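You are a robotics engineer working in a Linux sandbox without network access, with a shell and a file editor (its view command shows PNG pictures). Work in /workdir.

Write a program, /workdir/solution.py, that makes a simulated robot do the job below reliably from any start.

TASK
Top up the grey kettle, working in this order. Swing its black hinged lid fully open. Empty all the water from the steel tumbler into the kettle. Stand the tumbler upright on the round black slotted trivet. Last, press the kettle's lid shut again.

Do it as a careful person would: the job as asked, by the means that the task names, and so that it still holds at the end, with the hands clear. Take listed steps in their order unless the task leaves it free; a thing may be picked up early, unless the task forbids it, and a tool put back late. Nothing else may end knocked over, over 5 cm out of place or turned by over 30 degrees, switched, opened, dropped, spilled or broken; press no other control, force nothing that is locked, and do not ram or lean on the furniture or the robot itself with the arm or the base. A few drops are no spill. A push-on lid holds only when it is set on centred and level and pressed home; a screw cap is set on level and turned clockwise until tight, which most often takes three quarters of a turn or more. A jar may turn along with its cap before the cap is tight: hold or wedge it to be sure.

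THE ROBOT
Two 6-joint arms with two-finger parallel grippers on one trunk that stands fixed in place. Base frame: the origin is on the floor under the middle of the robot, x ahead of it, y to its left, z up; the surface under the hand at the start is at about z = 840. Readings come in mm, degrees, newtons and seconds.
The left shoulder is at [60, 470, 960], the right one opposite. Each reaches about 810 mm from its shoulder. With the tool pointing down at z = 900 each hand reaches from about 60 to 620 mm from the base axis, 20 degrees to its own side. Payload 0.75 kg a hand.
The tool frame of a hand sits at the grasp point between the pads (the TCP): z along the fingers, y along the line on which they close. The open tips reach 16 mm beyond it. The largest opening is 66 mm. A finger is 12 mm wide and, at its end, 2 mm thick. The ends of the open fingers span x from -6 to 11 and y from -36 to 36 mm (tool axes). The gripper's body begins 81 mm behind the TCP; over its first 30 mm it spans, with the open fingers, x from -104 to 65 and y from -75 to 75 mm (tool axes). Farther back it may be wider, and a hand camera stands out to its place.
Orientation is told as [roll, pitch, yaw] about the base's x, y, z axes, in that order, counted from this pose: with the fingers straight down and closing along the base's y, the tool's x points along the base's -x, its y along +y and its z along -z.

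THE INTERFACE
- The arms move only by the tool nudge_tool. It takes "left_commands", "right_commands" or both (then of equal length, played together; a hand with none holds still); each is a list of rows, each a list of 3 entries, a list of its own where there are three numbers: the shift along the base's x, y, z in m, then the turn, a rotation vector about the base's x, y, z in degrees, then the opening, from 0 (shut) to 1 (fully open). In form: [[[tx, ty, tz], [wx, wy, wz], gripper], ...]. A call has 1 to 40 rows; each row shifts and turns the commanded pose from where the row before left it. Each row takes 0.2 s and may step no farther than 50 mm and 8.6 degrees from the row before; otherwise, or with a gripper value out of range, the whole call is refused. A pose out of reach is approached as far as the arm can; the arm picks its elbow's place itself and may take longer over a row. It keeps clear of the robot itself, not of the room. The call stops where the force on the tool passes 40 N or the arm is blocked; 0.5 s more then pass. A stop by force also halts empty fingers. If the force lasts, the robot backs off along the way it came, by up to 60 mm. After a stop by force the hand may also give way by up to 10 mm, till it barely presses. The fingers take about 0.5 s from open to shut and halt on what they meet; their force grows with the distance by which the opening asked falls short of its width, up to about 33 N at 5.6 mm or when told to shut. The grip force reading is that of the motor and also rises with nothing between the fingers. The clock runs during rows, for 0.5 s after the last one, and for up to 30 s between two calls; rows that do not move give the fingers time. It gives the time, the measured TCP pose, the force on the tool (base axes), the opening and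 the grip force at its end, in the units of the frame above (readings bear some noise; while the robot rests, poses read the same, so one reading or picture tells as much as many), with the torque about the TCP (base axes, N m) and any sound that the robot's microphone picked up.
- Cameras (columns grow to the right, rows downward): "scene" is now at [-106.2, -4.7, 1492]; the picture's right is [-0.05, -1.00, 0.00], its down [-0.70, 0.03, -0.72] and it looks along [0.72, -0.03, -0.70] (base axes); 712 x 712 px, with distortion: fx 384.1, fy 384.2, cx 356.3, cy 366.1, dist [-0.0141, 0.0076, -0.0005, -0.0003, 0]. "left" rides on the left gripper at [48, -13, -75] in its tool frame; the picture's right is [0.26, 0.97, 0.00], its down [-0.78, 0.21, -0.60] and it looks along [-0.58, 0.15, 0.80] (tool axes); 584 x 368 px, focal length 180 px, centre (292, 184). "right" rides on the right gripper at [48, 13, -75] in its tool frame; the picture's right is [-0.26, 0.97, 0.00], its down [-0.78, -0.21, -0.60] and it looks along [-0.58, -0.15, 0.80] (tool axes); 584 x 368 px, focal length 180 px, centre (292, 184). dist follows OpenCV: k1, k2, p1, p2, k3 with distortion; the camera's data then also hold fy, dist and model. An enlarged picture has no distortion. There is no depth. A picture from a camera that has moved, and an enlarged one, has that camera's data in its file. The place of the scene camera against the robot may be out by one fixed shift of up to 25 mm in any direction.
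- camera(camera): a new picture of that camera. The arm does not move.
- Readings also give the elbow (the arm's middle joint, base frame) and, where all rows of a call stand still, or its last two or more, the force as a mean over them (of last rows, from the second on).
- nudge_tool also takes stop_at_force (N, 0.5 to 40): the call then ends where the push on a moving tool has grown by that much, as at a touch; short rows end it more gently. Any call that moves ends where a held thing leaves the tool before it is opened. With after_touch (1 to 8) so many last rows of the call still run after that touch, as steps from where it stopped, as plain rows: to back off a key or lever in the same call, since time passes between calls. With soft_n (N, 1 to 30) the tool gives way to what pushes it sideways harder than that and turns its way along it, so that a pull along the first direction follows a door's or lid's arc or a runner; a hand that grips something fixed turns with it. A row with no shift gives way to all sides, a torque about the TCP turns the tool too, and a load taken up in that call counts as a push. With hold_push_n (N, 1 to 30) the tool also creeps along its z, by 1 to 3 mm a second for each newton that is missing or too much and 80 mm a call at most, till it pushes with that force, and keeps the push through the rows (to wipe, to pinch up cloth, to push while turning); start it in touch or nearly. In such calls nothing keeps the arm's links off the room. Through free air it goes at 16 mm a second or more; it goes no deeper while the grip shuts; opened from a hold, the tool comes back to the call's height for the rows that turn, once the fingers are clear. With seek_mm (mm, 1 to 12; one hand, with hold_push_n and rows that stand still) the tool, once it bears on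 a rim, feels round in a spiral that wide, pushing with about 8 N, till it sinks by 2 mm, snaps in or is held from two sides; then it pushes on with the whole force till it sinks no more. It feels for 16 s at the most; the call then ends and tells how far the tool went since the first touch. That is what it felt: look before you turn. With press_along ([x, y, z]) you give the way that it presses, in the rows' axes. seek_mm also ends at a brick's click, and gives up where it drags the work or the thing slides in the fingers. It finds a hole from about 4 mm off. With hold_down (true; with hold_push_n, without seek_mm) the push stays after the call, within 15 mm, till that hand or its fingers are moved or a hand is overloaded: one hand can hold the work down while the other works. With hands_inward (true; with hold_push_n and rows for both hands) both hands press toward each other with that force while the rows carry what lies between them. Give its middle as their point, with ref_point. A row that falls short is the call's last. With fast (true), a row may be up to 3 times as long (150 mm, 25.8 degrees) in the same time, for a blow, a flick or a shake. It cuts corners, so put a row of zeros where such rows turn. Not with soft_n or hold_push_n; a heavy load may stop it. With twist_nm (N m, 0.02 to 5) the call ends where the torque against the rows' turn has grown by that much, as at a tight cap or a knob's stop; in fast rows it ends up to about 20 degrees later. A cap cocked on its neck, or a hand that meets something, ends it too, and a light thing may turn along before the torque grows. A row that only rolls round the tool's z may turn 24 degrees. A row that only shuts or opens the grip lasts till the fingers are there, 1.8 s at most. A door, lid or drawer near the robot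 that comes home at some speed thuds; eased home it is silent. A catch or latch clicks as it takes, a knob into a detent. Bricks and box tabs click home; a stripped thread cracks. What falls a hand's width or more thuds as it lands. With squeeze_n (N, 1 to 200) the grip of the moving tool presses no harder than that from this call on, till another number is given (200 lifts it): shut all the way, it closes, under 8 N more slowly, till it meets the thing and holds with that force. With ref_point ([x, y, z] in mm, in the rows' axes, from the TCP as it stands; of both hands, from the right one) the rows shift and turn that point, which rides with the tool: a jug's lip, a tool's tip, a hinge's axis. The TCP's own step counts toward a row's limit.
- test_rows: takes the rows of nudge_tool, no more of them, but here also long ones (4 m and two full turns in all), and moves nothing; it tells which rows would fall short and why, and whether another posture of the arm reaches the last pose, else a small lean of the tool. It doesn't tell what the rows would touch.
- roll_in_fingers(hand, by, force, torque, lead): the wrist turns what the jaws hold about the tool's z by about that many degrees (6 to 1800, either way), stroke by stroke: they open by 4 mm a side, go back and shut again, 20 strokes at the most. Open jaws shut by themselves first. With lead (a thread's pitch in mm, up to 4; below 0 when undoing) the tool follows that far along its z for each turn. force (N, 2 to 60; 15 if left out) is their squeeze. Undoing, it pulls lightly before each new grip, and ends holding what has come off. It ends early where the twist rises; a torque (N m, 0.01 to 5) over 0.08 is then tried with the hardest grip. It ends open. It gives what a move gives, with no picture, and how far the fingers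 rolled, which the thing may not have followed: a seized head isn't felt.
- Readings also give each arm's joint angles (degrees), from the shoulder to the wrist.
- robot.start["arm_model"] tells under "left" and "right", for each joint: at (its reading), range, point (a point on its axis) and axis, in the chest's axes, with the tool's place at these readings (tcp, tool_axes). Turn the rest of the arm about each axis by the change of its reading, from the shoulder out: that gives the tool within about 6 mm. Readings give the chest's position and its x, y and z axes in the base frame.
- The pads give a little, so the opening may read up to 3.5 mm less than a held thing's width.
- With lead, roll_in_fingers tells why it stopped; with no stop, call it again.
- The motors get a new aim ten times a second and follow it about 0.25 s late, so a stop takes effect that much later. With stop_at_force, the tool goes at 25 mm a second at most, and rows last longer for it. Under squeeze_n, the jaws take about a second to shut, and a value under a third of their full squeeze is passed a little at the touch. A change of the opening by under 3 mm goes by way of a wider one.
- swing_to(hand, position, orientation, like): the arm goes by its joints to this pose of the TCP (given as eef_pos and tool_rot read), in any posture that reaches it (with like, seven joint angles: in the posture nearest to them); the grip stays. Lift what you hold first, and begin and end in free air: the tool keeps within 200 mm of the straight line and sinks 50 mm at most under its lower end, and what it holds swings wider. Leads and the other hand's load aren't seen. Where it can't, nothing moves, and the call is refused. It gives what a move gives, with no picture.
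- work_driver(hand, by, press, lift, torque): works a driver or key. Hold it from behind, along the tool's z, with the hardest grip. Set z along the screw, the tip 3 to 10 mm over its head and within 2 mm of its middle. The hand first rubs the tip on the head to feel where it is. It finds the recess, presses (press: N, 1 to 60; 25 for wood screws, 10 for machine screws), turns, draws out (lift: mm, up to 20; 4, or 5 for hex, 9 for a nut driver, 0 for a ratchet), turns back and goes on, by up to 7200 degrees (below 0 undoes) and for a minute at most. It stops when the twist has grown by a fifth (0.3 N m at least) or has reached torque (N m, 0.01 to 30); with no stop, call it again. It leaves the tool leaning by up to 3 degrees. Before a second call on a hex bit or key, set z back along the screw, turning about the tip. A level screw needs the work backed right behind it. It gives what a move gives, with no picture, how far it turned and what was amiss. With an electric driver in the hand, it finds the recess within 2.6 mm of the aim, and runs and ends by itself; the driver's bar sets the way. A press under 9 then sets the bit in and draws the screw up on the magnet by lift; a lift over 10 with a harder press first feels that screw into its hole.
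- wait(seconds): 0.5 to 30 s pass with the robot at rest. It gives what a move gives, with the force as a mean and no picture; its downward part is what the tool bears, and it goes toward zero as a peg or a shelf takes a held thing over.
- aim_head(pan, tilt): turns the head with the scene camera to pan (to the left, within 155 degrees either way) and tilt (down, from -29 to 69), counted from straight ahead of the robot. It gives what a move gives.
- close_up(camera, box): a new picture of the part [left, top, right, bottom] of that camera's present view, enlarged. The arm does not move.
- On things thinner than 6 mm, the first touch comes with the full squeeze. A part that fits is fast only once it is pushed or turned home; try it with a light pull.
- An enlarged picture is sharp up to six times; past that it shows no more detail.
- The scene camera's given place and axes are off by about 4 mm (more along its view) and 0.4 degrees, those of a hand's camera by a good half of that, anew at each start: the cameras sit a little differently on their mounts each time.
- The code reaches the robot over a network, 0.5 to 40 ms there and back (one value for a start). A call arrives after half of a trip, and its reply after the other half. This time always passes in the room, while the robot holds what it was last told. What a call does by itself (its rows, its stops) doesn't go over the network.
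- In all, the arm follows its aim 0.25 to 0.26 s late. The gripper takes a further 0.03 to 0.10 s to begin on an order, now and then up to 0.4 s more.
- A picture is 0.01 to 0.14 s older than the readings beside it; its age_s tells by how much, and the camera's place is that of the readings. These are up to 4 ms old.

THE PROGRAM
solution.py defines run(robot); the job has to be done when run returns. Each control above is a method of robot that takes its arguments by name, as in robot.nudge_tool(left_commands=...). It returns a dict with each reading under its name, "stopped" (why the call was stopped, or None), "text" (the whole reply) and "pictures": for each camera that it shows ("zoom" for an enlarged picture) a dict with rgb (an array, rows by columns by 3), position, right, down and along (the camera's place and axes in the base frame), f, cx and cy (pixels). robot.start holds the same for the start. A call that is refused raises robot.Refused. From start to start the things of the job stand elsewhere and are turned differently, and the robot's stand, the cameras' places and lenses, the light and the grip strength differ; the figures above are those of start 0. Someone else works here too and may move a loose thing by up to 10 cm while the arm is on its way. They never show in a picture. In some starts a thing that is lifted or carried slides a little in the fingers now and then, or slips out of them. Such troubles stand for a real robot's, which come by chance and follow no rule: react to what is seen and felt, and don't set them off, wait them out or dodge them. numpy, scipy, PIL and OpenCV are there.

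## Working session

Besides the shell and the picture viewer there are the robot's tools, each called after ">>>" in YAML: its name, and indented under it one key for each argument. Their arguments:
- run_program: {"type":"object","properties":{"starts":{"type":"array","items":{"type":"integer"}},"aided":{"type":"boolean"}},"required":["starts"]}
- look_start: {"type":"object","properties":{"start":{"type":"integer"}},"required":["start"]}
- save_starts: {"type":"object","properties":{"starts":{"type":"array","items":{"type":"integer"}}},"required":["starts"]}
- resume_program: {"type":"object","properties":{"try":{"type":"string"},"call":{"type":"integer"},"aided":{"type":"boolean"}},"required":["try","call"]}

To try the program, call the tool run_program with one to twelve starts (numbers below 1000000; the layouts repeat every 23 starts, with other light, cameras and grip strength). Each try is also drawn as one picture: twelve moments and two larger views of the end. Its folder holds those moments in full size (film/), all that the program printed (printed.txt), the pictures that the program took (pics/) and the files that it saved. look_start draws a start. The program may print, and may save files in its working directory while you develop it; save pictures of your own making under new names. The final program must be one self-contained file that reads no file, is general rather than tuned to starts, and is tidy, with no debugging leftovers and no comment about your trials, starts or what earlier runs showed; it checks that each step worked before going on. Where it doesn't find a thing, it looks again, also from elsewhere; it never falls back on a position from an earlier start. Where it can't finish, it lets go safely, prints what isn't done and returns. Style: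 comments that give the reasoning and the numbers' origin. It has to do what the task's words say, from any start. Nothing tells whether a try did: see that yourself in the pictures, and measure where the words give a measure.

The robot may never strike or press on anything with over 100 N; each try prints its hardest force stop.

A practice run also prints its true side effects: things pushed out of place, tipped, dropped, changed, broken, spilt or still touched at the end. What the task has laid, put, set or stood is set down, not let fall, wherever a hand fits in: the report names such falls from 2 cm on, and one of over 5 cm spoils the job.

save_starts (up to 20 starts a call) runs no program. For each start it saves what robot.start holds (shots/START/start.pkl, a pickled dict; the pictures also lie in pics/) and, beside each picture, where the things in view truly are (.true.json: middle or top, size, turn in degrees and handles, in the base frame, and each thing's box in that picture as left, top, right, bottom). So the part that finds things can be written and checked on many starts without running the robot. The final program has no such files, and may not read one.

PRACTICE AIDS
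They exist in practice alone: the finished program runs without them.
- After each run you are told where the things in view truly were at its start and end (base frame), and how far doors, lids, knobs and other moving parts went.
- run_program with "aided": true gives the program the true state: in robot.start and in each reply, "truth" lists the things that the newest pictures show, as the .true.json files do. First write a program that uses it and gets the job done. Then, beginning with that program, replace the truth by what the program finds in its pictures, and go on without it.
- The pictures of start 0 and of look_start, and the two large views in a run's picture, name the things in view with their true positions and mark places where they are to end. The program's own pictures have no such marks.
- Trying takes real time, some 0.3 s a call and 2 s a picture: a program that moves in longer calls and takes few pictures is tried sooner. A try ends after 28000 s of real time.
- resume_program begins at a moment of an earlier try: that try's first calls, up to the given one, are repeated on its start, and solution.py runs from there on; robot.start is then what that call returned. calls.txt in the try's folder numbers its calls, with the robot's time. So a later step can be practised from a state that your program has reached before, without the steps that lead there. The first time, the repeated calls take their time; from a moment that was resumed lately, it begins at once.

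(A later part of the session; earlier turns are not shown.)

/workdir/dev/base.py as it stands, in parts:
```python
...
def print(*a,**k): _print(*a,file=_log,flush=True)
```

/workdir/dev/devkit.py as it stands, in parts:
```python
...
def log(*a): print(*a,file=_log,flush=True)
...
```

View /workdir/dev/a1.png

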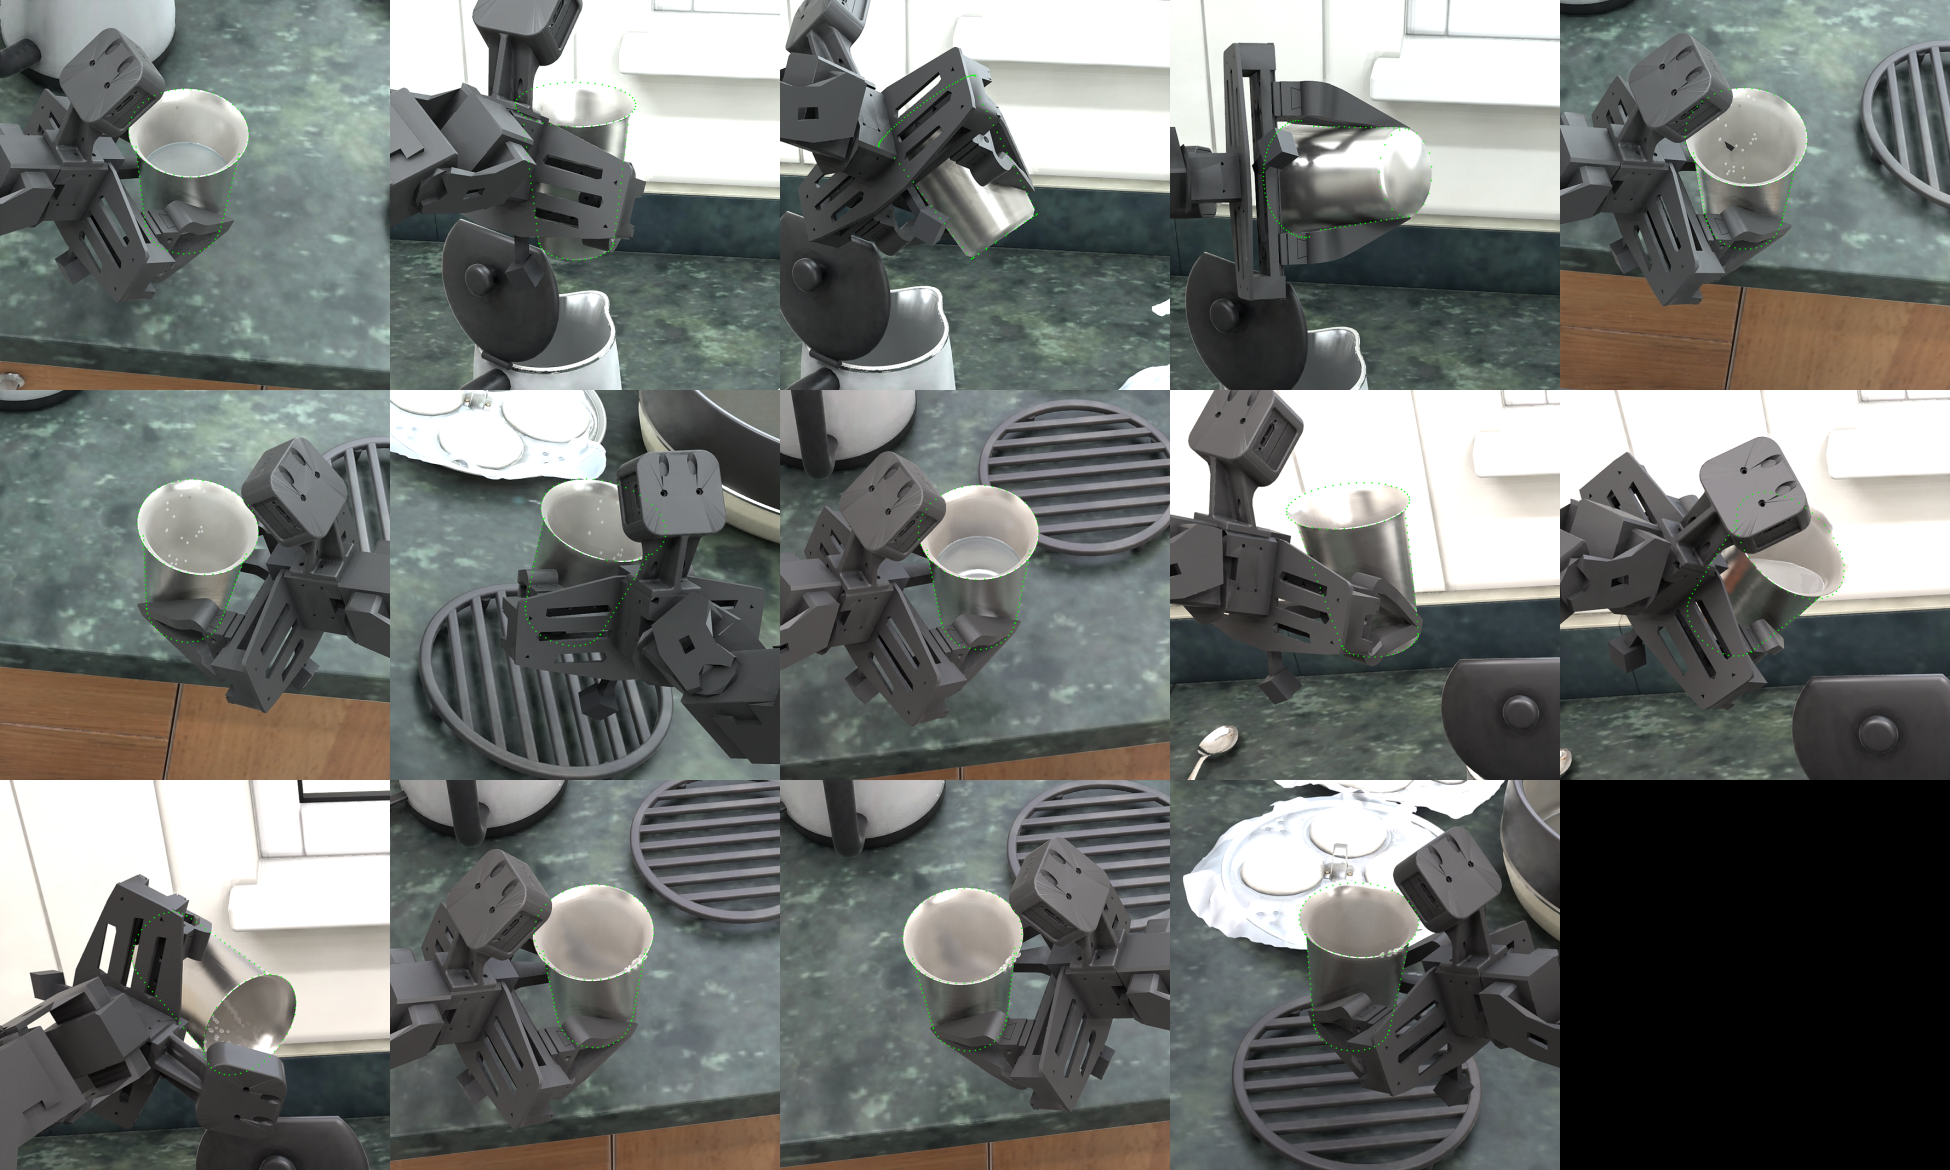

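```bash
cd /workdir && for r in 017_start6 017_start7 021_start9 021_start16 017_start0 021_start18; do echo $r; grep "in hand" runs/$r/log.txt | cut -c1-75; done
```

```text
017_start6
   in hand: off [-0.5  0.2 -0.4] tilt 0.4 1 open 54.6 q [-68.7  15.5 120.6 
   in hand: off [ 0.4 -0.8 -1.3] tilt 0.5 1 open 54.6 q [-41.2  -7.2 113.  
   in hand: off [ 1.1 -0.6 -1.4] tilt 45.2 45 open 54.6 q [-47.7   4.6  98.
   in hand: off [ 1.7 -1.5 -0. ] tilt 107.4 107 open 54.1 q [-58.2  13.5  8
   in hand: off [-0.1  0.2  8. ] tilt 0.1 3 open 52.2 q [-67.   16.  120.1 
   in hand: off [-0.8  1.5  0.2] tilt 0.3 0 open 54.3 q [ 65.8  16.8 118.5 
   in hand: off [0.8 4.3 0.9] tilt 0.5 1 open 54.3 q [ 18.6   0.9 136.3 -91
017_start7
   in hand: off [ 1.  -4.4  4.2] tilt 0.2 1 open 52.4 q [-69.1  28.8  95.9 
   in hand: off [ 0.5 -6.   5.7] tilt 0.7 1 open 52.6 q [-40.   13.5  88.3 
   in hand: off [ 1.9 -5.  10.9] tilt 44.4 44 open 52.6 q [-41.   25.   69.
   in hand: off [ 1.3  2.4 13.1] tilt 108.0 107 open 52.2 q [-46.7  26.1  6
   in hand: off [-3.3 -2.7 10.8] tilt 0.5 4 open 50.8 q [-67.6  21.1 111.  
   in hand: off [1.1 0.1 3. ] tilt 0.2 0 open 54.3 q [ 63.7  10.7 128.6  -2
   in hand: off [-2.8  3.9  4.1] tilt 0.4 1 open 53.8 q [ 10.1  -3.1 141.5 
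021_start9
   in hand: off [3.4 7.3 5.5] tilt 0.2 1 open 52.6 q [-67.5  27.9  96.   -5
   in hand: off [ 8.3 -5.3  4.1] tilt 0.2 0 open 52.6 q [-55.7   6.   92.  
   in hand: off [ 5.4 -7.   2.3] tilt 45.3 45 open 52.6 q [-48.5  14.1  78.
   in hand: off [ 7.2 -5.2 -1.6] tilt 107.7 107 open 52.4 q [-37.    6.8  8
   in hand: off [4.  9.1 5.3] tilt 0.6 0 open 52.5 q [-64.9  19.8 111.6  -4
   in hand: off [ 3.5 -8.7  0.1] tilt 0.2 0 open 55.1 q [ 60.7  10.2 128.  
   in hand: off [ 5.1 -7.8  0.2] tilt 0.6 1 open 55.1 q [ 35.3   8.9 125.6 
021_start16
   in hand: off [-0.3  1.6  1.1] tilt 0.6 1 open 54.7 q [ 75.6   3.8 138.5 
   in hand: off [-0.7  4.3  0.3] tilt 0.6 0 open 54.4 q [ 52.    4.1 100.1 
   in hand: off [0.6 4.8 3.5] tilt 44.9 45 open 54.4 q [ 54.2  15.4  83.9 -
   in hand: off [1.  1.  7.1] tilt 107.8 108 open 53.9 q [ 60.4  15.8  81.1
   in hand: off [-2.4 -3.5 13.1] tilt 1.1 4 open 50.9 q [ 54.3  -5.3 144.3 
017_start0
   in hand: off [  0.7   2.7 -11.5] tilt 0.3 0 open 56.1 q [ 68.7  21.2 110
   in hand: off [ -0.4   2.8 -12.3] tilt 0.1 0 open 56.1 q [ 52.9   9.4  93
   in hand: off [ 1.4  2.4 -9.3] tilt 44.8 45 open 56.1 q [ 52.6  19.1  82.
   in hand: off [ 2.  -0.2 -7.9] tilt 107.8 108 open 56.2 q [  52.7   18.7 
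   in hand: off [-2.7  2.1 -0.5] tilt 0.3 3 open 53.1 q [ 29.5   6.2 129.2 
021_start18
   in hand: off [ 1.4 -0.4  6.6] tilt 0.1 1 open 54.0 q [-65.5  24.2 104.2 
   in hand: off [-3.9 -0.6  7.4] tilt 0.5 0 open 54.0 q [-29.8  17.2  66.9 
   in hand: off [-4.1 -2.8  7.3] tilt 44.9 45 open 54.0 q [-32.4  31.8  45.
   in hand: off [-3.  -1.8 10.2] tilt 108.2 108 open 53.9 q [-38.1  29.2  5
   in hand: off [ 1.9 -9.2  6.4] tilt 0.5 1 open 53.9 q [-64.9  21.  111.9 
   in hand: off [4.8 7.  1. ] tilt 0.2 1 open 54.7 q [ 64.6  10.2 128.3  -3
   in hand: off [4.6 6.2 1.6] tilt 0.4 2 open 54.7 q [ 38.2  10.3 124.4  -1
```

```bash
cd /workdir && for r in runs/01[6-9]_* runs/02*; do echo -n "$(basename $r) "; grep -E "in hand|> pick_up" $r/log.txt | sed -E 's/.*tilt ([0-9]+)\.[0-9] .* open ([0-9.]+).*/\2@\1/; s/> pick_up.*arm.: .(.).*/[\1]/' | tr '\n' ' '; python3 - <<EOF
import re
try:
    t=open('$r/log.txt').read(); m=re.search(r"Pour\{'arm': '(.).*?'heading': ([-0-9.]+), 'way': ([-0-9.]+), 'drift': ([-0-9.]+)",t); print(' aside',round(float(m[3])-float(m[2])),m[4]) if m else print()
except Exception as e: print()
EOF
done
```

```text
016_start0 [r] 54.4@0 54.3@0 54.3@44 54.0@108 54.0@0  aside 90 25.0
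016_start8 [l] 53.6@0 53.6@0 53.2@45 53.1@108 52.3@0 [r] 53.9@0 53.5@0  aside 75 0.0
017_start0 [r] 56.1@0 56.1@0 56.1@44 56.2@107 53.1@0  aside 90 25.0
017_start1 [r] 52.7@0 52.7@0 52.7@44 52.4@108 52.4@2  aside -105 0.0
017_start10 [l] 53.3@0 53.3@0 53.3@45 52.6@108 52.6@1 [r] 54.5@0 54.5@0  aside 90 0.0
017_start11 [l] 53.7@0 53.7@1 53.7@45 53.5@107 53.5@0  aside 75 0.0
017_start13 [l] 55.2@0 54.7@0 54.7@45 54.3@108 53.6@0  aside 90 0.0
017_start14 [l] 54.3@0 54.3@0 54.3@45 54.0@107 54.0@0  aside 60 25.0
017_start2 [r] 53.1@0 53.1@0 53.1@44 52.9@107 52.9@0  aside -90 0.0
017_start3 [r] 53.2@0 53.2@0 53.2@45 52.6@107 52.6@0  aside 75 25.0
017_start5 [r] 53.7@0 53.7@0 53.7@45 53.3@108 53.3@0  aside -90 0.0
017_start6 [l] 54.6@0 54.6@0 54.6@45 54.1@107 52.2@0 [r] 54.3@0 54.3@0  aside -75 0.0
017_start7 [l] 52.4@0 52.6@0 52.6@44 52.2@108 50.8@0 [r] 54.3@0 53.8@0  aside -75 -25.0
017_start9 
018_start10 
019_start11 
019_start2 
019_start6 
019_start9 
020_start11 
020_start2 
020_start6 
020_start9 
021_start11 [l] 53.1@0 53.1@0 53.1@44 53.0@107 53.0@0  aside 90 0.0
021_start12 [l] 54.2@0 54.2@0 54.2@45 53.3@108 53.3@1  aside 60 0.0
021_start15 [r] 53.5@0 53.5@1 53.5@45 53.4@108 53.4@0  aside 90 0.0
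021_start16 [r] 54.7@0 54.4@0 54.4@44 53.9@107 50.9@1  aside 75 25.0
021_start17 [r] 54.9@0 53.4@0 53.4@44 52.9@107 52.3@0  aside -90 0.0
021_start18 [l] 54.0@0 54.0@0 54.0@44 53.9@108 53.9@0 [r] 54.7@0 54.7@0  aside -75 -25.0
021_start19 [r] 54.1@0 54.1@0 54.1@44 53.7@108 53.7@0  aside -75 0.0
021_start20 [r] 53.2@0 53.2@0 53.2@44 52.8@107 52.8@0  aside -90 0.0
021_start21 [r] 54.9@0 54.9@0 54.9@45 54.4@107 54.5@0  aside -90 0.0
021_start22 [r] 54.7@0 54.7@0 54.7@44 54.3@107 54.4@0  aside -90 0.0
021_start4 [r] 54.2@0 54.2@0 54.2@44 53.8@108 53.8@0  aside 90 0.0
021_start9 [l] 52.6@0 52.6@0 52.6@45 52.4@107 52.5@0 [r] 55.1@0 55.1@0  aside 60 25.0
```

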